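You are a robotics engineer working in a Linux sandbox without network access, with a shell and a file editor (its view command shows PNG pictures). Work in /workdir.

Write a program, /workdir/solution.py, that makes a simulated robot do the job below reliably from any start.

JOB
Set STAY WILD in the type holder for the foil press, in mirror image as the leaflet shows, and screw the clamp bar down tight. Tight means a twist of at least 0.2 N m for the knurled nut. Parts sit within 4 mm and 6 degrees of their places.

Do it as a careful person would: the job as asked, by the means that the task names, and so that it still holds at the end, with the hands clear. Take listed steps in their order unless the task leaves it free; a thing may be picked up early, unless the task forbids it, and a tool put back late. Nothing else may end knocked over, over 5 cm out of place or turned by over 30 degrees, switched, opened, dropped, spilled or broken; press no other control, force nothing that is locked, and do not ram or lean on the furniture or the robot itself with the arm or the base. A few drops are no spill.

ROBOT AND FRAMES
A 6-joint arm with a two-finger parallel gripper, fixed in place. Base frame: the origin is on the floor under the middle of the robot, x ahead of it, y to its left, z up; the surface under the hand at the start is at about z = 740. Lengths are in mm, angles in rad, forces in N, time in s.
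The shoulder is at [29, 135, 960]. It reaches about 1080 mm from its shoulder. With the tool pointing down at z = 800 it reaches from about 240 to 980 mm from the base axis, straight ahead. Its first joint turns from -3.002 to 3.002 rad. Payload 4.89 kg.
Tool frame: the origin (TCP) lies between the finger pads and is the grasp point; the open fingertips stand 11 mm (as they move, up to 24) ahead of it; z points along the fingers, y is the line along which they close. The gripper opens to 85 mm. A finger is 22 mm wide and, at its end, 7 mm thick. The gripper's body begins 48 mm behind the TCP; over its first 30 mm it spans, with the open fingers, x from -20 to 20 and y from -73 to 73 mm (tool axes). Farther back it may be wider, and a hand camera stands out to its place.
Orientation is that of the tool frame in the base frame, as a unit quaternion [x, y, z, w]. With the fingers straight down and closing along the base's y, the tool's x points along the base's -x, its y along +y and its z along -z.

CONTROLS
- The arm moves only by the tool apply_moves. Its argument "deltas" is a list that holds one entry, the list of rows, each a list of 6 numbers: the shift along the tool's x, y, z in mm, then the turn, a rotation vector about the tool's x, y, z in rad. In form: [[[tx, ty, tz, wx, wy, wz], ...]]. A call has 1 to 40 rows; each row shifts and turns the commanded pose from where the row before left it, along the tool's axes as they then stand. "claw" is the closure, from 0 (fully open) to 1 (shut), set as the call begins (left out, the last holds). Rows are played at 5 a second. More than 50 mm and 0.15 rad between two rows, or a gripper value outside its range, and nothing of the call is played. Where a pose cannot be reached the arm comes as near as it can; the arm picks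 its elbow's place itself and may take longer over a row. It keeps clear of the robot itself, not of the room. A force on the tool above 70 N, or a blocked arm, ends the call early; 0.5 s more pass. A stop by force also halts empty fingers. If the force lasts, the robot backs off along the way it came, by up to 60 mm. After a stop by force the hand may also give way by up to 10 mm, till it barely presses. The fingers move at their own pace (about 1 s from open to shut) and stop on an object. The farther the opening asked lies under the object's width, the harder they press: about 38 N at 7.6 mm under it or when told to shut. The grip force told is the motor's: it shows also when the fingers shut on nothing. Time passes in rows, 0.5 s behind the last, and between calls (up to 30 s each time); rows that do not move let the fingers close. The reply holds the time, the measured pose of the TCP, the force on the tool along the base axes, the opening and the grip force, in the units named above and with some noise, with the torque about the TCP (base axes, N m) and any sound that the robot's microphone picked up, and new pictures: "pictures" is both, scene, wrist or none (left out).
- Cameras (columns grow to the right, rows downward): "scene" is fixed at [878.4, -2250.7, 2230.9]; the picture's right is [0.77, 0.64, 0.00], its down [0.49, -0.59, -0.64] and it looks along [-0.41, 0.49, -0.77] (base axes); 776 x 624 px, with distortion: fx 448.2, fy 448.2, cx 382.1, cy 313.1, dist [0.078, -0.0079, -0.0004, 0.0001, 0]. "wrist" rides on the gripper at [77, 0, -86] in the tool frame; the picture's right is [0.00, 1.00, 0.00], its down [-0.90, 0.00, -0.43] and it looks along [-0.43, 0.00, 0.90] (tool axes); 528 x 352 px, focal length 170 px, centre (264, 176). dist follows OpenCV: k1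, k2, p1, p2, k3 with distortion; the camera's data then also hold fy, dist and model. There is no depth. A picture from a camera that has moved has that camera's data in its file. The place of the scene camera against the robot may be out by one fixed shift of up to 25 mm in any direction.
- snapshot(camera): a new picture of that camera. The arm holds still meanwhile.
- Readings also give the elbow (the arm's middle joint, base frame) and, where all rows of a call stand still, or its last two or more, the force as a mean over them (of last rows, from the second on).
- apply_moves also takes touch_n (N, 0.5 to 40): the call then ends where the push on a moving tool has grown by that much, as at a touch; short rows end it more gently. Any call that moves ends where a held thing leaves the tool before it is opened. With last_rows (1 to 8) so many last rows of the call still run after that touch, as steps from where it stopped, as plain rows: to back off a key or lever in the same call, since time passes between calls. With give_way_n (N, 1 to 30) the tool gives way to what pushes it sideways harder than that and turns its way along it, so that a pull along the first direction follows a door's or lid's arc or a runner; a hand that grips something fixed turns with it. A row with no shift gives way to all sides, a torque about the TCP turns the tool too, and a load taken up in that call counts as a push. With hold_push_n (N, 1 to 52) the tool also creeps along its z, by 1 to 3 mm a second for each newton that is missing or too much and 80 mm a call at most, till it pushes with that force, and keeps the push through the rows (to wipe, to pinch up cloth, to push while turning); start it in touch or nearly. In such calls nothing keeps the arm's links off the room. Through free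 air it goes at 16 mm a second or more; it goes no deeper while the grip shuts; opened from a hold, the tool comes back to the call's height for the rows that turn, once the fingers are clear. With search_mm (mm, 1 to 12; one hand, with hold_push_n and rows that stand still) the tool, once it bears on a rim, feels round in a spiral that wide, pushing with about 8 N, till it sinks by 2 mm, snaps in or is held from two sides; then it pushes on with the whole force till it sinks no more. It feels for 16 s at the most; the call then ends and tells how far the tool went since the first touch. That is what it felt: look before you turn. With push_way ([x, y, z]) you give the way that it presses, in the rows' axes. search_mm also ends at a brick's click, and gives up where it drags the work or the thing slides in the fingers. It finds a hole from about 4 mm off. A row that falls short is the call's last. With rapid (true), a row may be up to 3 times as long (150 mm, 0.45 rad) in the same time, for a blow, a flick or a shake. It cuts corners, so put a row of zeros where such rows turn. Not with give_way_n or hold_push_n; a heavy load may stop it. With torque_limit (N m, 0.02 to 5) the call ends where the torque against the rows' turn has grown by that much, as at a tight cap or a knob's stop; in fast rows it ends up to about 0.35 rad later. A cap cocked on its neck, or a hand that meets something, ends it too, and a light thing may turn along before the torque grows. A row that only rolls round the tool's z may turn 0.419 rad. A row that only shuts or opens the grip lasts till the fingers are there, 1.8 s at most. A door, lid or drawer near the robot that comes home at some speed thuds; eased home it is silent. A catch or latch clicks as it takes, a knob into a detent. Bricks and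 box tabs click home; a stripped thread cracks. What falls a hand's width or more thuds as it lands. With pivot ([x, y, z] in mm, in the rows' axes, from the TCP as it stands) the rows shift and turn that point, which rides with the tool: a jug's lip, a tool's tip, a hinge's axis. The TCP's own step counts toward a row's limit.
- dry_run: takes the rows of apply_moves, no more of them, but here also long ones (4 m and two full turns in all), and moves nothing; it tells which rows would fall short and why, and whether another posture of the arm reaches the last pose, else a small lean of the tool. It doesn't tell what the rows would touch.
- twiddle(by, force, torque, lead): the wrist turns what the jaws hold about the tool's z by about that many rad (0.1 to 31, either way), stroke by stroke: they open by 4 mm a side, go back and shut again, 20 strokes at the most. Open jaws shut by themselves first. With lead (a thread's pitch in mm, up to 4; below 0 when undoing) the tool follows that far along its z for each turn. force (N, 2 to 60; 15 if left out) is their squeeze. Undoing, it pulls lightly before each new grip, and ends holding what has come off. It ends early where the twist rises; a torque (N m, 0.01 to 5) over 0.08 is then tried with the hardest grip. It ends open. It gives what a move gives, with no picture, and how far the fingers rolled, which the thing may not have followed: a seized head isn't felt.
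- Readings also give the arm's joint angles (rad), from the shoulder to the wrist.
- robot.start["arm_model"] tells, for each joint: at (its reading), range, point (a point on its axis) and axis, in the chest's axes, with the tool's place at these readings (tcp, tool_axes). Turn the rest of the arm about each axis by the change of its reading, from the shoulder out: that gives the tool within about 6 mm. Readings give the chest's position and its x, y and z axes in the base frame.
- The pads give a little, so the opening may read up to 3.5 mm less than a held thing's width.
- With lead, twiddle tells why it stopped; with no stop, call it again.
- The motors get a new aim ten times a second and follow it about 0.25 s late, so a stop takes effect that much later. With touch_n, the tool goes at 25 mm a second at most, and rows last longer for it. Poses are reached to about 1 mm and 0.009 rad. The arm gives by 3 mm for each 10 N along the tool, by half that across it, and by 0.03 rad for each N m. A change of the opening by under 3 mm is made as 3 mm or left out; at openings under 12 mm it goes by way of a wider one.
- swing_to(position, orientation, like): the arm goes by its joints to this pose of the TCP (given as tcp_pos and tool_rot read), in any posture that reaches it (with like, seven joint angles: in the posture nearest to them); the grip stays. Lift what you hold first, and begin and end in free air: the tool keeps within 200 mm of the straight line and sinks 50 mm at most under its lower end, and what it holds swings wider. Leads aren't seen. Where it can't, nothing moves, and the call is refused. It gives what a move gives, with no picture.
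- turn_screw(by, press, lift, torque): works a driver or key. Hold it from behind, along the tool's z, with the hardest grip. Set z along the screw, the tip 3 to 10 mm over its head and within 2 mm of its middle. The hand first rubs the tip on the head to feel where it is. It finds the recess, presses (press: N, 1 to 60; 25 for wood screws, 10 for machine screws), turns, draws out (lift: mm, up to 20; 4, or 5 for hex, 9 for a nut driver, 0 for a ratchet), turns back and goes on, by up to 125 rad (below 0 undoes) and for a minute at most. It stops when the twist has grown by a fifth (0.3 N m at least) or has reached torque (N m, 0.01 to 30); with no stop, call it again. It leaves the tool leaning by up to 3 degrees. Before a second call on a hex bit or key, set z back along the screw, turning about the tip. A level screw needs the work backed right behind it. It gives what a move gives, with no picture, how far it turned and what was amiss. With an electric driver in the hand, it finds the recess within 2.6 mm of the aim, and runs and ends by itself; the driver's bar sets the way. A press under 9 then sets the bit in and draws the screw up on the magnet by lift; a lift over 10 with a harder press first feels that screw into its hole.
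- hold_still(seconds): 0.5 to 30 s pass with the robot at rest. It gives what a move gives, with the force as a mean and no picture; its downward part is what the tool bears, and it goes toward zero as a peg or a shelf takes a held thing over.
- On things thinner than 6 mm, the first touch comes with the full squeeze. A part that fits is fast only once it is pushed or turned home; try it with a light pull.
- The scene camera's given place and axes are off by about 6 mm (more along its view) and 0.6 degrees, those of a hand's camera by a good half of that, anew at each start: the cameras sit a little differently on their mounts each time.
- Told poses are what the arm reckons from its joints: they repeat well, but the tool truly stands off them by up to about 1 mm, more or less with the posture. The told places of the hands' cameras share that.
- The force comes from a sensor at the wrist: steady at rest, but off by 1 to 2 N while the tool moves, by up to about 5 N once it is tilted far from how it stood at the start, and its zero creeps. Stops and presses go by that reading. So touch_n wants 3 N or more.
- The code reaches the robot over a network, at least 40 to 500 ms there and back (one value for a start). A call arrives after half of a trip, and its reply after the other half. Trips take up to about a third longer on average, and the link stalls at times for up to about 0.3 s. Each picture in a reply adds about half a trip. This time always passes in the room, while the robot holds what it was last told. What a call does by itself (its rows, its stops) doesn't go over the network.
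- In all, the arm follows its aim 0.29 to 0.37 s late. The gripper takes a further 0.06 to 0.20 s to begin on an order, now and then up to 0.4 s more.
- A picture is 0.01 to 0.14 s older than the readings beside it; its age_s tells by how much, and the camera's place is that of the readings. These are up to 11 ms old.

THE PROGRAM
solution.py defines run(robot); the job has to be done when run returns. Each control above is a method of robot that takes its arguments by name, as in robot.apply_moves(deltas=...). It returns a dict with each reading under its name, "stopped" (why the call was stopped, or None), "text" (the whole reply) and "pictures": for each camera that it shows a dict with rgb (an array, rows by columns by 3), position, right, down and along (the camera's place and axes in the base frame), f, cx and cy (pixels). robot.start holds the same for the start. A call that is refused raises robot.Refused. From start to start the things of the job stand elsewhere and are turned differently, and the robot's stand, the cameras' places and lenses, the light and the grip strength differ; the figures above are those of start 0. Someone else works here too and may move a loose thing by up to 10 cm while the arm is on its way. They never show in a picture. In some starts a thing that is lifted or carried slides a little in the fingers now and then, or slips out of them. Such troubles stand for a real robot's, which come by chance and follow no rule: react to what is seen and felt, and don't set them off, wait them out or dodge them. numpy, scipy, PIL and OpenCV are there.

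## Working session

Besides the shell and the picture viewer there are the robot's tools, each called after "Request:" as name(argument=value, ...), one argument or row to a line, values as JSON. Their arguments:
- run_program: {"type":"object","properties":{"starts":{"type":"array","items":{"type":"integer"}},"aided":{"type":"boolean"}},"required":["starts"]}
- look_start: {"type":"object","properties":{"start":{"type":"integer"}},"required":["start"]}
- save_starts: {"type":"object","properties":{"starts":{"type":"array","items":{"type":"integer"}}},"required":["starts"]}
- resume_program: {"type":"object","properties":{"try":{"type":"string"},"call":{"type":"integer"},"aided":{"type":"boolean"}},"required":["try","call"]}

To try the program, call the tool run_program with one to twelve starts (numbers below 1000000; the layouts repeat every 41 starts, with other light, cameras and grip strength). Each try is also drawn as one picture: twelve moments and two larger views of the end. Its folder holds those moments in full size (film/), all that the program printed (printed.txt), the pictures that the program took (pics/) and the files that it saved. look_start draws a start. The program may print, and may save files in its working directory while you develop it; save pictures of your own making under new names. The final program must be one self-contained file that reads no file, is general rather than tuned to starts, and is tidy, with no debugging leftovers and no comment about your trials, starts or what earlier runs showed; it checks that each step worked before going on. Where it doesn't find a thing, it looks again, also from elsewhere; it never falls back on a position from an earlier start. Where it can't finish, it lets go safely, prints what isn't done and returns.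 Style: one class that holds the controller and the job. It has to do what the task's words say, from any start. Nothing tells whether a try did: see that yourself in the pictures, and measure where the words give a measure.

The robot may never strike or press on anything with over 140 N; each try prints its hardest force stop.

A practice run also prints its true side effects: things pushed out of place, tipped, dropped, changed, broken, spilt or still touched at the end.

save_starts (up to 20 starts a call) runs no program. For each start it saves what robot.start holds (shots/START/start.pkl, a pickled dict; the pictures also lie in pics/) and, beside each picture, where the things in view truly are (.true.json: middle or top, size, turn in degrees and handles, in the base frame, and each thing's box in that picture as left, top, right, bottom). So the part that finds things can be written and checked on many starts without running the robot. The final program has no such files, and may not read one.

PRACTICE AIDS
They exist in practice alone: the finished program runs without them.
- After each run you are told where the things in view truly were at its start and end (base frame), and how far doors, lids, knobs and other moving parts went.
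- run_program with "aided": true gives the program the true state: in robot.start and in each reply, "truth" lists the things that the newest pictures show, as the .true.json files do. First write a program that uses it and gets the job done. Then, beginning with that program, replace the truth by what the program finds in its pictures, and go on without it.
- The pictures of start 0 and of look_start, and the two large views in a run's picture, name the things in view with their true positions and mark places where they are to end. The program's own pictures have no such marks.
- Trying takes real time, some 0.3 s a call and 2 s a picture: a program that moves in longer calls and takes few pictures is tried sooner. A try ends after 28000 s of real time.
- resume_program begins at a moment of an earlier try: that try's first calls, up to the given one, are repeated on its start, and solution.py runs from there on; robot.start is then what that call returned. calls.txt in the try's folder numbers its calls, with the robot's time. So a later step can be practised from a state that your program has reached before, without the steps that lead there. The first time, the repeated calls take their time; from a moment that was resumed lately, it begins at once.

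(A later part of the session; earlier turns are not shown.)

```bash
cd /workdir/dev; cat src/f_ident.py src/g_plan.py
```

```text
    # ------------------------------------------------------------ telling what lies where

    def outline_planes(self, picture, point):
        """Planes (normal, offset) through the camera that touch the patch of brass seen near a point."""
        camera = self.camera(picture)
        rows, columns = np.indices(self.lens.size)
        rays = unit(np.dstack([(np.dstack([columns, rows]) - self.lens.centre) / self.lens.f, np.ones(rows.shape)]))
        miss = length(np.cross(rays, carry(inverse(camera), point[None])[0]))
        near = miss < 48
        in_line = np.zeros(self.lens.size, bool)
        in_line[near] = self.depth_along(camera[:3, 3], rays[near] @ camera[:3, :3].T, self.set_parts()) < np.inf
        free = np.minimum(picture.free, cv2.distanceTransform(np.uint8(~in_line), cv2.DIST_L2, 3))
        brass = (self.colours(picture.rgb)[BRASS] > 0.47) & (free > 3) & near
        _, labels = cv2.connectedComponents(brass.astype(np.uint8))
        votes = np.bincount(labels.ravel(), (brass * np.exp(-(miss / 14) ** 2)).ravel())
        if votes.max() < 15:
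            return np.zeros((0, 4))
        inside = labels == votes.argmax()
        ahead = unit(rays[inside].mean(0))
        right = unit(np.cross((0, 1, 0), ahead))
        sideways = ring(1, 16) @ np.array([right, np.cross(ahead, right)])
        slopes = rays[inside] @ sideways.T / (rays[inside] @ ahead)[:, None]
        whole = ((free > 5) & (miss < 46))[inside][slopes.argmax(0)]
        normals = unit(sideways - slopes.max(0)[:, None] * ahead)[whole] @ camera[:3, :3].T
        return np.c_[normals, normals @ camera[:3, 3]]

    def block_guesses(self, planes, point, letter, firmness):
        """Poses that make a block touch its outline's planes, each with its misfit; firmness keeps them level."""
        shape = block_shape(letter)
        corners = np.vstack([list(itertools.product(*box.T)) for box in shape.boxes]
                            + [[(x, y, BLOCK_HEIGHT) for x in shape.boxes[0, :, 0] * 0.6 for y in (-15, 7)]]) - shape.middle
        sides = [turn(), turn(y=np.pi / 2), turn(y=-np.pi / 2), turn(x=np.pi / 2), turn(x=np.pi)]
        turns = Rotation.from_matrix([(turn(z=yaw) @ side)[:3, :3] for side in sides for yaw in np.arange(12) * np.pi / 6])
        places, strayed = np.tile(point, (len(turns), 1)), np.zeros((len(turns), 6))
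        stiffness = np.array([1e-4, 1e-4, 1e-3, firmness, firmness, 3])
        for tolerance in (8, 5, 3, 2, 1.5, 1.5):
            spokes = corners @ turns.as_matrix().transpose(0, 2, 1)
            touching = np.take_along_axis(spokes, (planes[:, :3] @ spokes.transpose(0, 2, 1)).argmax(2)[..., None], 1)
            misses = planes[:, 3] - ((touching + places[:, None]) * planes[:, :3]).sum(-1)
            slopes = np.dstack([np.broadcast_to(planes[:, :3], touching.shape), np.cross(touching, planes[:, :3])])
            weighted = slopes.transpose(0, 2, 1) / (1 + (misses[:, None] / tolerance) ** 2)
            steps = np.linalg.solve(weighted @ slopes + np.diag(stiffness),
                                    weighted @ misses[..., None] - (stiffness * strayed)[..., None])[..., 0]
            places, turns, strayed = places + steps[:, :3], Rotation.from_rotvec(steps[:, 3:]) * turns, strayed + steps
        lowest = places[:, 2] + spokes[..., 2].min(1)
        afloat = lowest - np.clip(lowest, TABLE - 2, max(self.ground(point), TABLE + BOARD_HEIGHT) + 2)
        misfits = np.log1p((misses / 1.2) ** 2).mean(1) + np.repeat([0, 0.1, 0.1, 0.25, 0.25], 12) + 0.01 * afloat ** 2
        guesses = []
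        for k in np.argsort(misfits)[:20]:
            pose = shift(*places[k]) @ turn(*turns[k].as_rotvec()) @ shift(*-shape.middle)
            if all(apart(pose, guess.pose)[1] > 0.25 for _, guess in guesses):
                guesses.append((misfits[k], make_part(shape, pose, letter)))
        return guesses[:3]

    def fit_resting(self, part, pictures, reaches=(5, 3, 2, 1.5), **options):
        """Fits a part that lies flat on one of its sides, unless the pictures show that it leans."""
        loose = self.fit(part, pictures, LOOSE, reaches, **options)
        flat = levelled(min(loose, part, key=lean_of))
        flat = self.fit(flat, pictures, sliding_give(flat.pose[2, :3], 10), reaches, **options)
        return loose if lean_of(loose) > 0.14 and loose.support > flat.support + 0.03 else flat

    def letters_left(self):
        return [letter for letter in LINE if letter not in self.done]

    def read_block(self, point, pictures):
        """For each letter that is left the best fit of its block to what lies at a point, with the evidence for it."""
        planes = np.vstack([self.outline_planes(picture, point) for picture in pictures] + [np.zeros((0, 4))])
        if len(planes) < 20:
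            return {}
        guesses = [guess for letter in self.letters_left() for firmness in (40, 4000)
                   for guess in self.block_guesses(planes, point, letter, firmness)]
        least = min(misfit for misfit, _ in guesses)
        best = {}
        for misfit, guess in guesses:
            if misfit < least + 0.6:
                fit = self.fit_resting(guess, pictures)
                afloat = np.abs(lowest_of(fit) - np.array([TABLE, TABLE + BOARD_HEIGHT, self.ground(point)])).min()
                fit.evidence = (fit.count * (fit.support - 0.35) / len(pictures) + 20 * (least - misfit)
                                + 30 * max(fit.mark_support - 0.5, 0) - 3 * max(afloat - 1, 0))
                best[fit.name] = max(fit, best.get(fit.name, fit), key=lambda other: other.evidence)
        return best

    def read_nut(self, point, pictures):
        """The nut that lies at a point, upright, tipped onto its neck, on its side or upside down, if there is one."""
        fits, offsets = [], [(0, 0), *ring(6, 5), *ring(12, 9)]
        for tilt, turns in ((0, 1), (NUT_TIPPED, 12), (np.pi / 2, 12), (np.pi, 1)):
            for yaw, offset in itertools.product(np.arange(turns) * 2 * np.pi / turns, offsets):
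                guess = make_part(NUT, turn(z=yaw) @ turn(y=tilt) @ shift(*-NUT.middle), 'nut')
                guess.pose = shift(*point[:2] + offset, self.ground(point) - lowest_of(guess)) @ guess.pose
                fits.append(self.fit(guess, pictures, sliding_give(guess.pose[2, :3], 2), (6, 4, 2.5, 1.5)))
        nut = max(fits, key=lambda fit: fit.count * (fit.support - 0.25))
        loose = self.fit(nut, pictures, LOOSE, (5, 3, 2, 1.5))
        self.note('nut', point, nut.pose[:3, 3], np.degrees(np.arccos(min(1, nut.pose[2, 2]))), nut.support, nut.count, 'loose', np.degrees(np.arccos(min(1, loose.pose[2, 2]))), loose.support)
        if loose.support > nut.support + 0.05 and loose.pose[:3, 2] @ nut.pose[:3, 2] < np.cos(0.27):
            nut = loose
        nut.pose = nut.pose @ turn(z=np.arctan2(nut.pose[2, 1], nut.pose[2, 0]))
        return nut if nut.support > 0.3 and not self.occupied(middle_of(nut), 18) else None

    def read_bar(self, pose, heights=(0, 8, 16, 30)):
        """The bar that lies at about a pose, or at one of some heights above it, if there is one."""
        ends = carry(pose, np.array([(-100, 0, 8 + np.mean(heights)), (100, 0, 8 + np.mean(heights))]))
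        pictures = [picture for end in ends for picture in self.look_closely(end, [], 2)]
        guesses = [make_part(BAR, shift(z=height) @ pose, 'bar') for height in heights]
        fits = [self.fit(guess, pictures, UNROLLED, (9, 6, 4, 2.5, 1.5)) for guess in guesses]
        bar = max(fits, key=lambda fit: fit.support)
        loose = self.fit(bar, pictures, LOOSE)
        self.note('bar', bar.pose[:3, 3], bar.pose[2, :2], bar.support, bar.mark_support, 'loose', loose.pose[2, :2], loose.support)
        if loose.support > bar.support + 0.05 and abs(loose.pose[2, 1]) > 0.2:
            bar = loose
        return bar if bar.support > 0.4 else None

    def known(self, name):
        """The loose parts that are known and would do for a step."""
        return [part for part in self.parts if part.name and part.shape is shape_of(name)]

    def occupied(self, point, distance):
        """Whether a known loose part or a nut on its stud lies within a distance of a point, seen from above."""
        parts = self.parts + [part for part in self.set_parts() if part.shape is NUT]
        return any(length((middle_of(part) - point)[:2]) < distance for part in parts)

    def forget(self, part):
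        self.parts = [other for other in self.parts if other is not part]

    def add_block(self, readings):
        """Notes a newly read block, and gives each loose block the letter that suits it best, all considered."""
        letters = self.letters_left()
        best = max(readings.values(), key=lambda fit: fit.evidence, default=None)
        if best is None or best.evidence < 4:
            return
        self.parts.append(make_part(best.shape, best.pose))
        self.parts[-1].readings = readings
        blocks = [part for part in self.parts if hasattr(part, 'readings')]
        evidence = [[block.readings[letter].evidence if letter in block.readings else -50 for letter in letters]
                    for block in blocks]
        chosen = dict(zip(*linear_sum_assignment(np.array(evidence), maximize=True)))
        for k, block in enumerate(blocks):
            fit = block.readings.get(letters[chosen[k]]) if k in chosen else None
            if fit is None:
                block.name = None
            elif fit.name != block.name:
                block.shape, block.pose, block.name = fit.shape, fit.pose, fit.name

    def recalibrate(self, readings, pictures):
        """Refines the camera's mount, and the holder with it, on blocks whose letters read clearly."""
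        fits = [max(reading.values(), key=lambda fit: fit.evidence) for reading in readings if reading]
        sightings = [(fit, [picture for picture in pictures if self.shows(picture, middle_of(fit))], LOOSE)
                     for fit in fits if fit.mark_support > 0.5 and upright(fit)]
        sightings = [sighting for sighting in sightings if sighting[1]]
        self.holder = self.fit_together([(self.holder, self.holder_pictures, sliding_give(UP, 1.0)), *sightings],
                                        (3, 2.5, 2, 1.5, 1.5), calibrate=True)[0]
        self.note('recal', len(sightings), self.holder.pose[:3, 3], self.holder.support, twist(inverse(self.told_mount) @ self.mount) * [1, 1, 1, 100, 100, 100])

    def find_nuts(self, spots, pictures):
        """Looks at one spot after the other until the missing nuts are plainly seen, and keeps the likeliest."""
        missing = sum(name not in self.done for name in NUTS) - len(self.known(NUTS[0]))
        found = []
        for spot in spots:
            if sum(nut.support > 0.45 for nut in found) < missing and not self.occupied(spot, 24):
                nut = self.read_nut(spot, self.look_closely(spot + 12 * UP, pictures))
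                if nut:
                    found.append(nut)
                    self.parts.append(nut)
        for nut in sorted(found, key=lambda nut: -nut.support)[missing:]:
            self.forget(nut)

    def take_stock(self):
        """Maps the table, forgets the loose parts that are gone, and looks closely at what is new."""
        block_spots, nut_spots, bar_pose = self.survey()
        for part in self.parts:
            spots = [bar_pose[:3, 3]] if part.shape is BAR else nut_spots if part.shape is NUT else block_spots
            if part.name is None or not any(length((middle_of(part) - spot)[:2]) < 22 for spot in spots):
                self.forget(part)
        block_spots = [spot for spot in block_spots if self.letters_left() and not self.occupied(spot, 22)]
        block_spots.sort(key=lambda spot: abs(self.bearing(spot) - self.bearing(self.tool[:3, 3])))
        self.parts += [make_part(LUMP, shift(*spot)) for spot in block_spots + nut_spots[:2]]
        pictures = []
        views = [(spot + 12 * UP, self.look_closely(spot + 12 * UP, pictures)) for spot in block_spots]
        self.parts = [part for part in self.parts if part.shape is not LUMP]
        if len(views) > 4:
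            self.recalibrate([self.read_block(*view) for view in views], pictures)
        for view in views:
            self.add_block(self.read_block(*view))
        self.find_nuts(nut_spots[:16 if 'bar' in self.done else 4], pictures)
        if 'bar' not in self.done and not self.known('bar'):
            self.parts += filter(None, [self.read_bar(bar_pose)])
        self.note('stock', *[f'{p.name}{middle_of(p).round().astype(int)}/{np.degrees(np.arccos(min(1, p.pose[2, 2]))):.0f}' for p in self.parts])

    # ------------------------------------------------------------ planning grasps

    def places_for(self, name):
        """The poses, all as good as each other, in which a part is to end."""
        if name in NUTS:
            seat = shift((STUD_X, -STUD_X)[NUTS.index(name)], STUD_Y, LEDGE_TOP + BAR_HEIGHT)
            return [self.holder.pose @ seat @ turn(z=yaw) for yaw in np.arange(12) * np.pi / 6]
        if name == 'bar':
            return [self.holder.pose @ shift(0, STUD_Y, LEDGE_TOP) @ turn(z=yaw) for yaw in (0, np.pi)]
        x = POCKET_END - sum(WIDTH[letter] for letter in LINE[:LINE.index(name)]) - WIDTH[name] / 2
        return [self.holder.pose @ shift(x, (POCKET_FRONT + POCKET_BACK) / 2, FLOOR)]

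    def best_place(self, name, grasp):
        """That place for a part where the hand has room and its last joint is least turned, if there is one."""
        tall = [part for part in self.furniture if part.name in ('tote', 'leaflet')]
        options = []
        for place in self.places_for(name):
            tool = self.leaned(place @ grasp.tool, place[:3, 3], 0.1)
            gap = self.clearance(self.swept([tool, shift(z=HOVER) @ tool], grasp.width + 14), tall, 30)
            if gap > 0 and self.reachable(tool):
                options.append((abs(self.posture(tool)[2] + 0.3) - gap / 20, place))
        return min(options, key=lambda option: option[0])[1] if options else None

    def approach(self, part, grasp, skew=(0, 0, 0)):
        """The tool's pose for a grasp and an opening with which the hand can come and go, or None.

        skew turns the fingers out of line with the part, which then has to yield as they close.
        """
        tool = part.pose @ grasp.tool @ swung(np.eye(4), pads_at(grasp.width), skew)
        if self.posture(tool)[1] < -250 * part.shape.play:
            return None
        tool = self.leaned(tool, middle_of(part), part.shape.play)
        tools = np.array([tool @ shift(z=-HOVER * share) for share in (0, 0.3, 0.6, 1)]
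                         + [shift(z=HOVER * share) @ tool for share in (0.5, 1)])
        others = self.obstacles(part)
        if (-tool[2, 2] < np.cos(MOST_TILT) or not self.reachable(tool) or not self.reachable(tools, -8).all()
                or self.clearance(self.swept([tool], grasp.width), others, 1) < 0):
            return None
        for opening in grasp.width + np.array([20, 14, 9]):
            if any(skew) and self.clearance(self.swept(tools[:4], opening), [part]) < 0:
                break
            gap = self.clearance(self.swept(tools, opening), others, 4)
            if gap >= 0:
                merit = grasp.merit + gap / 4 + (opening - grasp.width) / 10 - abs(self.posture(tool)[2]) / 10
                return SimpleNamespace(grasp=grasp, tool=tool, opening=opening, merit=merit)
        return None

    def direct_approach(self, part):
        """The best approach with which a part can go straight to its place, or None."""
        options = [self.approach(part, grasp) for grasp in part.shape.fitting]
        step = NUTS[NUTS[0] in self.done] if part.shape is NUT else part.name
        options = [option for option in options if option and self.best_place(step, option.grasp) is not None]
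        return max(options, default=None, key=lambda option: option.merit)

    def all_grasps(self, part):
        """The grasps that come from above and leave enough of the part's faces between the pads, firmest first."""
        grasps = list(part.shape.fitting)
        for (frame, width, face), angle in itertools.product(part.shape.grips, np.radians(np.arange(0, 360, 7.5))):
            axes = frame @ turn(y=angle)
            tilt = np.arccos(np.clip(-(part.pose @ axes)[2, 2], -1, 1))
            if tilt > MOST_TILT:
                continue
            points = carry(inverse(axes) @ frame, np.insert(face, 1, 0, axis=1))
            middle = carry(inverse(axes), part.shape.middle[None])[0]
            for side, depth in itertools.product(np.arange(-14, 14.1, 1.75), np.arange(-10, 12.1, 1.5)):
                pressed = points[(np.abs(points[:, 0] - side) < 11) & (points[:, 2] < depth)]
                if len(pressed) > 20:
                    merit = (2 * np.log(min(len(pressed), 250) / 250) - length((pressed.mean(0) - middle)[::2]) / 10
                             - abs(side - pressed[:, 0].mean()) / 10 - tilt)
                    grasps.append(make_grasp(axes @ shift(side, 0, depth - tip_ahead(width)), width, merit))
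        return sorted(grasps, key=lambda grasp: -grasp.merit)

    def clears(self, part, grasp, poses):
        """Whether a grasp keeps the fingers off the rest of the part, and off the ground in each of its poses."""
        balls = hand_balls(round(grasp.width))
        for pose in poses:
            tool = pose @ grasp.tool
            floor = lowest_of(make_part(part.shape, pose))
            if -tool[2, 2] < np.cos(MOST_TILT) or (carry(tool, balls[:, :3])[:, 2] - balls[:, 3]).min() < floor + 1.7:
                return False
        balls = hand_balls(round(grasp.width + 6))
        balls = np.c_[carry(grasp.tool, balls[:, :3]), balls[:, 3]]
        return self.clearance(balls, [make_part(part.shape, shift())]) >= 0

    def free_spots(self, part):
        """A few level spots with room all round, on the boards or else beside the holder."""
        on_board = np.insert(patch(-105, 105, -75, 75, 15), 2, BOARD_HEIGHT, axis=1)
        beside = np.array([(x, y, 0) for x in (-60, 0, 60) for y in (-85, 85)])
        spots = [carry(board.pose, on_board) for board in self.furniture if board.shape is BOARD]
        spots = np.vstack(spots or [carry(self.holder.pose, beside)])
        others = [other for other in self.obstacles(part) if other.name not in ('board', 'table')]
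        room = np.array([self.clearance(np.array([[*spot + 10 * UP, 0]]), others, 70) for spot in spots])
        merits = (room - np.maximum(length((spots - self.shoulder)[:, :2]) - 700, 0) / 5
                  - length(spots - middle_of(part)) / 30)
        chosen = []
        for spot in spots[np.argsort(-merits)]:
            if len(chosen) < 3 and all(length(spot - other) > 50 for other in chosen):
                chosen.append(spot)
        return chosen

    def stand_for(self, part, grasp, rest, spots):
        """A pose on a free spot in which a part can be put down, and from where it can go on; or None."""
        start = part.pose @ grasp.tool
        for spot in spots:
            poses = [shift(*spot) @ turn(z=yaw) @ rest for yaw in np.arange(18) * np.pi / 9]
            for pose in sorted(poses, key=lambda pose: apart(start, pose @ grasp.tool)[1]):
                with self.supposing(part, pose) as moved:
                    option = self.approach(moved, grasp)
                    body = np.insert(carry(shift(z=4) @ pose, part.shape.points), 3, 0, axis=1)
                    if (option and self.reachable(option.tool, 20) and option.opening > grasp.width + 10
                            and self.clearance(body, self.obstacles(moved)) > 0):
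                        if self.direct_approach(moved) if upright(moved) else self.detour(moved, part.shape.rests[:1]):
                            return pose
        return None

    @contextmanager
    def supposing(self, part, pose):
        """Lets the planning go on as if a part lay at another pose."""
        parts, moved = self.parts, make_part(part.shape, pose, part.name)
        self.parts = [other for other in parts if other is not part] + [moved]
        try:
            yield moved
        finally:
            self.parts = parts

    def detour(self, part, rests, skew=0.0):
        """An approach to a part with which it can be put down in a better way, and that way; or None."""
        grasps, spots = self.all_grasps(part)[::5 if skew else 1], self.free_spots(part)
        skews = np.insert(ring(skew, 8 if skew else 1), 1, 0, axis=1)
        for rest in rests:
            usable = (make_grasp(grasp.tool @ turn(z=flip), grasp.width, grasp.merit) for grasp in grasps
                      if self.clears(part, grasp, [rest, part.pose]) for flip in (0, np.pi))
            options = filter(None, (self.approach(part, grasp, skew) for grasp in usable for skew in skews))
            for option in sorted(itertools.islice(options, 24), key=lambda option: -option.merit)[:6]:
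                if self.stand_for(part, option.grasp, rest, spots) is not None:
                    return option, rest
        return None
```

```bash
cd /workdir/dev; cat src/h_job.py; cat tail.py d2.py d3.py
```

```text
    # ------------------------------------------------------------ handling parts

    def confirm(self, part, picture):
        """Refines the pose of a part that should not have moved, and fails if the picture does not show it there."""
        seen = self.fit(part, [picture], sliding_give(part.pose[2, :3]), (5, 3, 2, 1.5), covers=self.obstacles(part))
        distance, angle = apart(part.pose, seen.pose)
        self.note('confirm', part.name, seen.support, seen.mark_support, seen.count, twist(inverse(part.pose) @ seen.pose))
        if seen.support < part.shape.plain or distance > 5 or (angle > 0.15 and part.shape is not NUT):
            raise Mishap('the part is not where it was')
        part.pose = placed(part.pose, seen.pose[:3, 3]) if part.shape is NUT else seen.pose

    def check_hold(self, picture):
        """Measures how far the held part has slid down between the pads, and tells whether it is seen there."""
        held = self.held
        across, up = held.pose[1, :3], self.carried().pose[2, :3]
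        down = unit(across * (across @ up) - up)
        give = block_diag(0.3 * np.eye(3) + 5 * np.outer(down, down),
                          0.005 * np.eye(3) + 0.3 * np.outer(across, across) * (held.shape is BAR))
        guesses = [make_part(held.shape, self.carried().pose @ shift(*slide * down)) for slide in (0, 3.5, 7)]
        fits = [self.fit(guess, [picture], give, (4, 2.5, 1.5)) for guess in guesses]
        seen = fits[np.argmax([fit.support - 0.03 * k for k, fit in enumerate(fits)])]
        self.note('hold', held.name, np.array([f.support for f in fits]), seen.count, 'slid', twist(inverse(self.carried().pose) @ seen.pose))
        plain = seen.support > held.shape.plain - 0.05
        if plain and (held.shape is BAR or apart(self.carried().pose, seen.pose)[0] > 1.0):
            held.pose = inverse(self.tool) @ seen.pose
        return plain

    def pick(self, part, approach):
        """Takes a part and lifts it."""
        offset = inverse(part.pose) @ approach.tool
        self.in_doubt = part
        self.confirm(part, self.travel(approach.tool @ shift(z=-HOVER), approach.opening, look=True))
        for _ in range(3):
            if self.feel(part.pose @ offset, force=5.0, look=True):
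                raise Mishap('the fingers met something on their way to the part')
            self.confirm(part, self.picture())
            if apart(self.tool, part.pose @ offset)[0] < 1.2:
                break
        self.move(opening=0)
        width = approach.grasp.width
        self.note('closed', self.opening, self.reply['finger_force'], twist(inverse(part.pose @ offset) @ self.tool))
        if not width - 3.5 < self.opening < width + 2:
            raise Mishap('the fingers did not close on the part')
        pose = inverse(self.tool) @ part.pose
        closing = pose @ approach.grasp.tool
        pads = carry(closing, pads_at(width)[None])[0]
        pose = shift(y=-pads[1]) @ swung(pose, pads, turn_onto(closing[:3, 1], np.array([0, 1, 0])))
        self.forget(part)
        self.held = make_part(part.shape, pose, part.name)
        self.held.width, self.held.origin = width, part.pose
        self.move(shift(z=HOVER) @ self.tool, step=12)

    def carried(self):
        """The held part in the base frame."""
        return make_part(self.held.shape, self.tool @ self.held.pose, self.held.name)

    def held_grasp(self):
        return make_grasp(inverse(self.held.pose), self.held.width)

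    def tool_for(self, pose):
        """The tool's pose that brings the held part to a pose."""
        return self.leaned(pose @ inverse(self.held.pose), pose[:3, 3], 0.1)

    def held_in(self, frame):
        """Where the held part is, in some frame."""
        return (inverse(frame) @ self.carried().pose)[:3, 3]

    def let_go(self, opening):
        """Opens the fingers, and returns the part that they held."""
        part, self.held = self.carried(), None
        self.move(opening=opening)
        return part

    def back_off(self, distance=HOVER):
        """Draws the fingers straight back, and takes a picture."""
        return self.move(self.tool @ shift(z=-distance), step=10, look=True)

    def put_down(self, rests):
        """Puts the held part on a free spot, or else back where it was, and looks how it stands."""
        part, grasp = self.carried(), self.held_grasp()
        spots = self.free_spots(part)
        stands = (self.stand_for(part, grasp, rest, spots) for rest in rests)
        pose = next((stand for stand in stands if stand is not None), self.held.origin)
        self.note('put down', pose is not self.held.origin, pose[:3, 3], np.degrees(np.arccos(-self.tool_for(pose)[2, 2])))
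        self.check_hold(self.travel(self.tool_for(shift(z=HOVER) @ pose), look=True))
        if not self.feel(self.tool_for(shift(z=6) @ pose)):
            self.feel(self.tool_for(shift(z=-5) @ pose), step=1.5)
        self.note('touched down', self.carried().pose[:3, 3] - pose[:3, 3])
        self.in_doubt = part = self.let_go(grasp.width + 12)
        self.parts.append(part)
        self.back_off()
        pictures = [] if part.shape is BAR else self.look_closely(middle_of(part), [])
        self.forget(part)
        if part.shape is NUT:
            self.parts += filter(None, [self.read_nut(middle_of(part), pictures)])
        elif part.shape is not BAR:
            self.add_block(self.read_block(middle_of(part), pictures))

    def rearrange(self, part):
        """Puts a part that cannot go straight to its place down in a better way, or else a neighbour that hinders."""
        def distance(other):
            return length(middle_of(other) - middle_of(part))

        near = [other for other in self.parts if other.name and other.shape is not BAR and distance(other) < 65]
        for skew, other in itertools.product((0, 0.2, 0.35), sorted(near, key=distance)):
            plan = self.detour(other, other.shape.rests[:1] if upright(other) else other.shape.rests, skew)
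            if plan:
                approach, rest = plan
                self.note('detour', other.name, 'skew', skew, approach.merit, approach.opening, approach.grasp.width, np.degrees(np.arccos(-approach.tool[2, 2])), rest[2, 2])
                self.pick(other, approach)
                self.put_down([rest, *other.shape.rests])
                return
        self.in_doubt = part
        raise Mishap('there is no room to take the part')

    # ------------------------------------------------------------ the steps of the job

    def hover_over(self, name, height):
        """Brings the held part over its place, checks the hold and the holder, and returns the place."""
        place = self.best_place(name, self.held_grasp())
        if place is None:
            raise Mishap('the part cannot be brought to its place as it is held')
        picture = self.travel(self.tool_for(place @ shift(z=height)), look=True)
        if not self.check_hold(picture):
            raise Mishap('the part does not sit in the fingers as it should')
        covers = [self.carried(), *self.set_parts()]
        seen = self.fit(self.holder, [picture], sliding_give(UP), (5, 3, 2, 1.5), covers=covers)
        self.note('holder', seen.support, seen.count, twist(inverse(self.holder.pose) @ seen.pose))
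        if seen.count > 15 and (seen.support < 0.4 or apart(self.holder.pose, seen.pose)[0] > 2.5):
            self.in_doubt = self.holder
            raise Mishap('the holder is not where it was')
        return place

    def set_block(self, letter):
        """Lowers the held block into the holder by touch, and slides it up to the line."""
        place = self.hover_over(letter, 42)
        last = letter == LINE[-1]
        aim = np.array([-1.8 if last else -3.0, -0.5])
        self.move(self.tool_for(place @ shift(*aim, 28)), step=6)
        for _ in range(7):
            self.feel(self.tool_for(place @ shift(*aim, -3)), step=2.0)
            if 3 <= self.held_in(place)[2] < RAIL_TOP - FLOOR - 1:
                self.feel(self.tool_for(place @ shift(*aim, -3)), step=2.0, force=10.0)
            height = self.held_in(place)[2]
            self.note('down', self.held_in(place), self.reply['wrist_force'])
            if height < 3:
                break
            self.check_hold(self.move(shift(z=3) @ self.tool, step=3, look=True))
            if height > 13:
                aim += (-1.0, 0)
            elif height > LEDGE_TOP - FLOOR - 0.7:
                aim += (0.5 if last else -0.4, -0.8)
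            else:
                aim += (0, 0.9)
            self.move(self.tool_for(place @ shift(*aim, height + 3)), step=1.5)
        else:
            raise Mishap('the block does not go into the holder')
        if not last:
            self.feel(shift(*place[:3, 0] * (1.5 - self.held_in(place)[0]) + 0.3 * UP) @ self.tool, step=1.0)
            self.note('packed', self.held_in(place), self.reply['stopped'] is not None)
        self.check_block(self.let_go(34), self.back_off())

    def in_place(self, part, name):
        """Whether a block or the bar sits in its place."""
        most_angle = 0.035 if name == 'bar' else 0.1
        misses = [apart(place, part.pose) for place in self.places_for(name)]
        return any(distance < 3.8 and angle < most_angle for distance, angle in misses)

    def check_block(self, part, picture):
        """Fails unless the picture shows a block in its place."""
        seen = self.fit(part, [picture], sliding_give(UP, 0.5), (5, 3, 2, 1.5), covers=self.obstacles())
        self.note('placed', part.name, seen.support, seen.mark_support, seen.count, twist(inverse(self.places_for(part.name)[0]) @ seen.pose))
        if max(seen.support, seen.mark_support) < 0.35 or not self.in_place(seen, part.name):
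            raise Mishap('the block does not sit in its place')

    def set_bar(self):
        """Slips one hole of the held bar over its stud, swings the other over the second stud, and lets the bar go."""
        place = self.hover_over('bar', 45)
        holes = np.array([(-STUD_X, 0, 0), (STUD_X, 0, 0)])
        tops = holes + (STUD_TOP - LEDGE_TOP) * UP

        def tool_at(*offsets):
            one, other = tops + offsets
            return self.tool_for(place @ shift(*(one + other) / 2) @ turn(*turn_onto(holes[1], other - one)))

        def lower(start, end):
            """Feels down between two pairs of the holes' offsets from the studs' tops; returns the offsets reached."""
            self.move(tool_at(*start), step=4)
            self.feel(tool_at(*end), step=1.0, look=True)
            self.check_hold(self.picture())
            reached = carry(inverse(place) @ self.carried().pose, holes) - tops
            self.note('holes', reached.ravel(), self.reply['stopped'] is not None)
            return reached

        for x, y in [(0, 0), *ring(1.7, 4, start=np.pi / 2, end=2.5 * np.pi), *ring(3, 8)]:
            first, _ = lower([(x, y, 4), (x, y, 15)], [(x, y, -6), (x, y, 5)])
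            if first[2] < -3:
                x, y, _ = first
                for side in (0, 1.7, -1.7, 3.2, -3.2):
                    if lower([(x, y, -6), (x, side, 4)], [(x, y, -7), (x, side, -7)])[:, 2].max() < -3.5:
                        self.let_go(34)
                        self.back_off(60)
                        return self.check_bar(place)
                break
        raise Mishap('the bar does not go onto the studs')

    def check_bar(self, place):
        """Fails unless both ends of the bar are seen in their places."""
        bar = self.read_bar(place, (0,))
        self.note('bar seat', bar and twist(inverse(place) @ bar.pose))
        if not bar or not self.in_place(bar, 'bar'):
            raise Mishap('the bar does not sit in its place')

    def lower_onto_stud(self, place):
        """Lowers the held nut until it sits on the stud's thread, feeling for the stud if need be."""
        top = STUD_TOP + TABLE - place[2, 3]
        for offset in [(0, 0), *ring(2, 4)]:
            self.move(self.tool_for(place @ shift(*offset, top + 4)), step=6)
            self.feel(self.tool_for(place @ shift(*offset, top - 8)), step=1.0, force=5.0)
            self.note('stud', self.held_in(place) - top * UP, self.reply['stopped'] is not None)
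            if self.held_in(place)[2] > top - 4:
                self.read(self.robot.apply_moves(deltas=[[[0.0] * 6] * 5], hold_push_n=8, search_mm=3))
                self.note('search', self.held_in(place) - top * UP, self.reply['stopped'])
            if self.held_in(place)[2] <= top - 4:
                return
            self.check_hold(self.move(shift(z=15) @ self.tool, step=4, look=True))
        raise Mishap('the nut does not go onto the stud')

    def set_nut(self, name):
        """Sets the held nut on its stud, runs it down and tightens it."""
        place = self.hover_over(name, 35)
        self.lower_onto_stud(place)
        grip_height = self.held_grasp().tool[2, 3]
        self.held = None
        for _ in range(8):
            left = self.tool[2, 3] - grip_height - place[2, 3]
            turns = np.clip(left + 1, 1, 4.9)
            self.read(self.robot.twiddle(by=float(2 * np.pi * turns), force=15, torque=0.08, lead=1))
            self.note('twiddle', left, self.opening, self.reply['stopped'], self.reply['text'].split('\n')[-3:-1])
            if self.opening < 20:
                raise Mishap('the nut came off the stud')
            if (self.reply['stopped'] or left < 0.5) and self.tighten(place):
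                self.back_off(50)
                return
        raise RuntimeError(f'the {name} does not get tight')

    def tighten(self, place):
        """Turns a nut on with the hardest grip, and tells whether it bore well over the twist asked for."""
        most = 0.0
        for _ in range(3):
            tool = self.leaned(place @ NUT.fitting[0].tool, place[:3, 3], 0.1)
            tool = tool @ turn(z=-0.6 - self.posture(tool)[2])
            self.move(placed(tool, np.r_[self.tool[:2, 3], tool[2, 3]]), step=4, opening=36)
            zero = np.mean([self.robot.hold_still(seconds=0.5)['wrist_torque'][2] for _ in range(3)])
            self.move(opening=0)
            twists = [0.0]
            while len(twists) < 30 and most < 1.45 * TIGHT:
                self.read(self.robot.apply_moves(deltas=[[[0, 0, 0, 0, 0, 0.03]]]))
                twists.append(self.reply['wrist_torque'][2] - zero)
                most = max(most, np.mean(twists[-2:]))
            self.note('tighten', self.opening, zero, most, np.array(twists))
            self.move(opening=36)
            if not 0.5 * TIGHT < most < 1.35 * TIGHT:
                break
        return most > 1.2 * TIGHT

    # ------------------------------------------------------------ the job

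    def recover(self):
        """After a mishap: puts down what the hand still holds, frees the hand, and forgets what may have moved."""
        doubted = self.in_doubt
        self.read(self.robot.apply_moves(deltas=[[[0.0] * 6]]))
        if self.held and self.opening > self.held.width - 4:
            self.move(shift(z=HOVER) @ self.tool, step=10)
            self.put_down(self.held.shape.rests)
        else:
            self.held = None
            if self.reply['finger_force'] > 5:
                self.move(opening=self.opening + 8)
            with suppress(Mishap):
                self.back_off()
        self.forget(doubted)
        if doubted is self.holder:
            self.find_holder()

    def advance(self, name):
        """Does the next thing that a step needs, and tells whether the step is then done."""
        parts = self.known(name)
        if not parts:
            self.take_stock()
            return False
        if name not in NUTS and self.in_place(parts[0], name):
            self.forget(parts[0])
            return True
        for part in parts:
            approach = self.direct_approach(part)
            if approach:
                self.pick(part, approach)
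                if name in NUTS:
                    self.set_nut(name)
                elif name == 'bar':
                    self.set_bar()
                else:
                    self.set_block(name)
                return True
        self.rearrange(parts[0])
        return False

    def install(self, name):
        """Finds a part and brings it to its place, trying again where something goes wrong."""
        upset = False
        for _ in range(24):
            try:
                if upset:
                    self.recover()
                    upset = False
                if self.advance(name):
                    self.done.append(name)
                    return
            except Mishap as mishap:
                print(f'{name}: {mishap}')
                self.note('MISHAP', name, mishap, self.tool[:3, 3])
                upset = True
        raise RuntimeError(f'{name} could not be put in its place')

    def run(self):
        try:
            self.find_holder()
            for name in STEPS:
                self.install(name)
            self.move(shift(z=80) @ self.tool)
            print('The line is set and the clamp bar is screwed down.')
        except (RuntimeError, Mishap, self.robot.Refused) as trouble:
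            print(f'Stopped: {trouble}. Not done: {", ".join(name for name in STEPS if name not in self.done)}.')
            self.in_doubt = None
            with suppress(RuntimeError, Mishap, self.robot.Refused):
                self.recover()


# ---- development logger
import pickle, time, traceback
class Recorder:
    def __init__(s, robot):
        s.J = None; s.S = {}; s._r = robot; s.Refused = robot.Refused; s.log = []; s.start = s._keep('start', {}, robot.start)
    def _keep(s, name, args, reply):
        J = s.J; P = lambda p: (p.name, p.pose.copy()) if p is not None else None
        if J is not None and J.holder: s.S[len(s.log) - 1] = dict(mount=J.mount.copy(), white=J.white.copy(), holder=P(J.holder), furniture=[P(p) for p in J.furniture], parts=[P(p) for p in J.parts if p.name], done=list(J.done), held=P(J.held), width=getattr(J.held, 'width', None))
        l = {k: v for k, v in reply.items()}; l['call'] = name; l['args'] = args
        if l.get('pictures'): l['pictures'] = {k: v for k, v in l['pictures'].items() if k == 'wrist'}
        s.log.append(l); return {k: v for k, v in reply.items() if k != 'truth'}
    def __getattr__(s, name):
        return lambda **a: s._keep(name, a, getattr(s._r, name)(**a))
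def run(robot):
    np.set_printoptions(precision=2, suppress=True, linewidth=220, legacy='1.25')
    rec = Recorder(robot); out = open('out.txt', 'w')
    def note(self, *w):
        print('%4d %6.1f' % (len(rec.log) - 1, rec.log[-1]['t']), *[round(float(x), 2) if isinstance(x, (float, np.floating)) else x for x in w], file=out, flush=True)
    TypeSetter.note = note
    J = TypeSetter(rec); rec.J = J; t0 = time.process_time()
    try: dev(J)
    except Exception: traceback.print_exc(file=out); print('CRASH', traceback.format_exc()[-300:])
    finally:
        J.note('cpu', time.process_time() - t0); pickle.dump(rec.log, open('log.pkl', 'wb')); pickle.dump(rec.S, open('state.pkl', 'wb'))
def dev(J): J.run()
# stress test: drops parts on the way, does not screw the nuts down
class Cap(BaseException): pass
def dev(J):
    seed = int(abs(J.robot.start['truth'][0]['centre'][0]) + 7 * abs(J.tool[0, 3])) if 'truth' in J.robot.start else int(abs(J.tool[0, 3] * 13 + J.tool[1, 3] * 7))
    rng = np.random.default_rng(seed + SALT)
    plan = {str(n): 1 for n in rng.choice(list(LINE), NBLOCK, replace=False)}
    plan.update({'bar': int(rng.random() < PBAR), NUTS[0]: NNUT, NUTS[1]: NNUT})
    hover, read = J.hover_over, J.read
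    def capped(reply):
        read(reply)
        if reply['t'] > CAP: raise Cap()
    def hover_over(name, height):
        if plan.get(name, 0) > 0:
            plan[name] -= 1
            target = J.tool_for(J.best_place(name, J.held_grasp()) @ shift(z=height))
            stops = J.route(target, J.opening)
            poses = [t for a, b in zip([J.tool] + stops, stops) for t in J.line(a, b, 20)]
            cut = max(1, int(len(poses) * rng.uniform(*SHARE)))
            J.move(*poses[:cut:2], poses[cut - 1])
            tilt = 0 if name == 'bar' else rng.uniform(0.4, 0.9) if name in NUTS or rng.random() < 0.5 else 0
            pose = shift(z=12 * (tilt > 0)) @ J.tool @ turn(y=-tilt)
            if tilt and J.reachable(pose) and J.clearance(J.swept([pose], 45), J.obstacles()) > 3: J.move(pose)
            J.note('INJECT', name, tilt, J.held_in(J.holder.pose))
            J.held = None
            J.move(shift(*unit(poses[min(cut, len(poses) - 1)][:3, 3] - poses[cut - 1][:3, 3]) * (20, 20, 0)) @ J.tool, opening=J.opening + 16)
            raise Mishap('dropped for the test')
        return hover(name, height)
    def set_nut(name):
        place = J.hover_over(name, 35); J.lower_onto_stud(place); J.let_go(36); J.back_off(50)
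    J.hover_over, J.read, J.set_nut = hover_over, capped, set_nut
    try: J.run()
    except Cap: J.note('CAPPED'); print('capped')
SALT, NBLOCK, PBAR, NNUT, SHARE, CAP = 0, 2, 0.5, 1, (0.2, 1.0), 2300
```

```bash
cd /workdir/dev; cat off.py v.py c.py rep.py mkstate.py ed.py; ls ../runs | tail -30
```

```text
import sys,glob,pickle,time,numpy as np,cv2
from types import SimpleNamespace
src=''.join(open(f).read() for f in sorted(glob.glob('/workdir/dev/src/[a-y]_*.py')))
import os
_f=f'/tmp/main_{os.getpid()}.py'; open(_f,'w').write(src); exec(compile(src,_f,'exec'))
np.set_printoptions(precision=2,suppress=True,linewidth=200)
def logs(run): return pickle.load(open(glob.glob(f'/workdir/runs/{run}/log.pkl')[0],'rb'))
def make(L):
    J=TypeSetter(SimpleNamespace(start=L[0])); J.note=lambda *a:print('  ',*a); return J
def pic(J,l): J.read(l); return J.picture()
def truth(L):
    T={}
    for l in L:
        for t in l.get('truth') or []: T.setdefault(t['name']+(str(t['centre'][:2]) if 'nut' in t['name'] else ''),t)
    return T
def yaw(T): return np.degrees(np.arctan2(T[1,0],T[0,0]))
def setup(s,run='012'):
    """J with holder, furniture; survey results; close pictures with their log entries"""
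    import os
    L=logs(f'{run}_start{s}'); J=make(L); f=f'/workdir/dev/cache_{run}_{s}.pkl'
    k=int(open(glob.glob(f'/workdir/runs/{run}_start{s}/out.txt')[0]).read().split()[0])
    PL=[(i,l) for i,l in enumerate(L) if l.get('pictures') and i>0]
    cal=[l for i,l in PL if i<=k][-7:]; rest=[l for i,l in PL if i>k]
    if os.path.exists(f):
        d=pickle.load(open(f,'rb')); J.mount,J.white=J.told_mount@d["m"],d["w"]; J.holder=make_part(HOLDER,d['h'],'holder')
        J.furniture=[make_part({'table':TABLE_TOP,'board':BOARD,'tote':TOTE,'leaflet':LEAFLET}[n],p,n) for n,p in d['f']]
    else:
        note=J.note; J.note=lambda *a:None
        P=[pic(J,l) for l in cal]; rail,_=J.match_rail([P[0]],J.bearing(np.array(truth(L)['type holder']['centre'])))
        J.holder=J.fit_holder(rail,P,True)
        b,bar,n,_=J.digest([pic(J,l) for l in rest[:13]]); J.note=note
        d=dict(m=inverse(J.told_mount)@J.mount,w=J.white,h=J.holder.pose,f=[(p.name,p.pose) for p in J.furniture],b=b,bar=bar,n=n); pickle.dump(d,open(f,'wb'))
    close=[]
    for l in rest[13:]:
        p=pic(J,l); p.log=l; close.append(p)
    return J,L,d,close,rest[:13]
def good_views(J,point,pictures,count=3):
    good=[]
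    for p in reversed(pictures):
        if J.shows(p,point) and all(length(unit(J.camera(p)[:3,3]-point)-unit(J.camera(o)[:3,3]-point))>0.3 for o in good): good.append(p)
    return good[:count+1]
def crop(J,p,point,im=None,R=36,Z=3):
    im=p.rgb if im is None else im
    c=project(J.lens,carry(inverse(J.camera(p)),point[None]))[0]
    M=np.array([[Z,0,Z*(R-c[0])],[0,Z,Z*(R-c[1])]],float)
    return cv2.warpAffine(im,M,(2*R*Z,2*R*Z),flags=cv2.INTER_CUBIC),M
def sheet(ims,n,name='m.png'):
    ims=[np.clip(i if i.ndim==3 else np.dstack([i]*3),0,255).astype(np.uint8) for i in ims]
    ims+= [np.zeros_like(ims[0])]*(-len(ims)%n)
    cv2.imwrite('/workdir/dev/'+name,np.vstack([np.hstack(ims[i:i+n]) for i in range(0,len(ims),n)])[...,::-1])
STARTS=(1,2,3,4,5,6,9,10,11,15,18,23)
def state(run,k,L=None):
    L=L or logs(run); S=pickle.load(open(f'/workdir/runs/{run}/state.pkl','rb')); d=S[max(i for i in S if i<=k)]; J=make(L)
    J.mount,J.white,J.done=d['mount'],d['white'],d['done']; J.holder=make_part(HOLDER,d['holder'][1],'holder')
    J.furniture=[make_part({'table':TABLE_TOP,'board':BOARD,'tote':TOTE,'leaflet':LEAFLET}[n],p,n) for n,p in d['furniture']]
    J.parts=[make_part(shape_of(n),p,n) for n,p in d['parts']]
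    if d['held']: J.held=make_part(shape_of(d['held'][0]),d['held'][1],d['held'][0]); J.held.width=d['width']
    J.read(L[k]); return J,L
def surveys(run):
    """the picture lists of all surveys in a run, with the call at their end"""
    L=logs(run); ks=[int(l.split()[0]) for l in open(f'/workdir/runs/{run}/out.txt') if ' leaflet ' in l]; out=[]
    for k in ks:
        J,_=state(run,k+1,L); idx=[i for i in range(k+1) if L[i].get('pictures')][-13:]
        out.append((k,J,[pic(J,L[i]) for i in idx]))
    return L,out
# view: run calls... -> sheet of wrist pictures (zoom on the lower middle if -z)
from off import *
a=sys.argv[1:]; z='-z' in a; a=[x for x in a if x!='-z']
L=logs(a[0]); ims=[]
for k in a[1:]:
    k=int(k); l=L[k]
    if not l.get('pictures'): print(k,'no picture'); continue
    im=l['pictures']['wrist']['rgb']
    im=cv2.resize(im[130:290,164:364],None,fx=2.5,fy=2.5,interpolation=cv2.INTER_CUBIC) if z else im.copy()
    cv2.putText(im,str(k),(4,16),0,0.55,(255,255,0),2); ims.append(im)
sheet(ims,3)
# calls: run a b
from off import *
L=logs(sys.argv[1])
for k in range(int(sys.argv[2]),min(len(L),int(sys.argv[3])+1)):
    l=L[k]; a=dict(l['args']); n=len(a.pop('deltas',[[]])[0])
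    print(k,l['t'],l['call'][:7],n,a,l['tcp_pos'],'F',l['wrist_force'],'T',l['wrist_torque'],'w',l['grip_width'],l['finger_force'],(l['stopped'] or '')[:90],[x for x in l['text'].split('\n') if 'sound' in x or 'hear' in x])
"""replay a logged run through a given main file"""
import sys,pickle,glob,numpy as np
from types import SimpleNamespace
class End(Exception): pass
class Fake:
    class Refused(Exception): pass
    def __init__(s,L,stop=None): s.L=L; s.k=0; s.start=L[0]; s.stop=stop or len(L)-1
    def __getattr__(s,name):
        def call(**a):
            if s.k>=s.stop: raise End()
            s.k+=1
            if s.L[s.k]['call']!=name: raise End(f'diverged at {s.k}')
            return s.L[s.k]
        return call
def load(f):
    G={'__name__':'m'}; exec(compile(open(f).read(),f,'exec'),G); return SimpleNamespace(**G)
def logs(run): return pickle.load(open(f'/workdir/runs/{run}/log.pkl','rb'))
"""mkstate.py main.py run... : replays and stores the program's state at each call"""
from rep import *
import os,io,contextlib
M=load(sys.argv[1])
def rundev(J):
    G=dict(vars(M)); exec(open(os.environ.get('DEV','d2.py')).read(),G); G['dev'](J)
for run in sys.argv[2:]:
    L=[{k:v for k,v in l.items() if k!='truth'} for l in logs(run)]; S={}
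    class F(Fake):
        def __getattr__(s,name):
            c=Fake.__getattr__(s,name)
            def call(**a):
                if s.J is not None:
                    J=s.J; P=lambda p:(p.name,p.pose.copy()) if p is not None else None
                    S[s.k]=dict(mount=J.mount.copy(),white=J.white.copy(),holder=P(J.holder),furniture=[P(p) for p in J.furniture],parts=[P(p) for p in J.parts if p.name],done=list(J.done),held=P(J.held),width=getattr(J.held,'width',None))
                return c(**a)
            return call
    f=F(L); f.J=None; J=M.TypeSetter(f); f.J=J
    try:
        with contextlib.redirect_stdout(io.StringIO()): rundev(J)
    except BaseException as e: print(run,'end',e,f.k,len(L))
    pickle.dump(S,open(f'/workdir/runs/{run}/state.pkl','wb')); print(run,f.k,len(L),flush=True)
def sub(f,a,b):
    s=open('/workdir/dev/src/'+f).read(); assert s.count(a)==1,(f,a,s.count(a))
    open('/workdir/dev/src/'+f,'w').write(s.replace(a,b))
def between(f,a,b,new):
    s=open('/workdir/dev/src/'+f).read(); assert s.count(a)==1,(f,a,s.count(a)); i=s.index(a); j=s.index(b,i) if b else len(s)
    open('/workdir/dev/src/'+f,'w').write(s[:i]+new+s[j:])
012_start15
012_start18
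012_start2
012_start23
012_start3
012_start4
012_start5
012_start6
012_start9
013_start13
013_start19
013_start8
014_start0
014_start10
014_start15
014_start16
014_start18
014_start20
014_start23
014_start27
014_start3
014_start4
014_start6
014_start9
015_start1
015_start11
015_start2
015_start23
015_start5
015_start7
```

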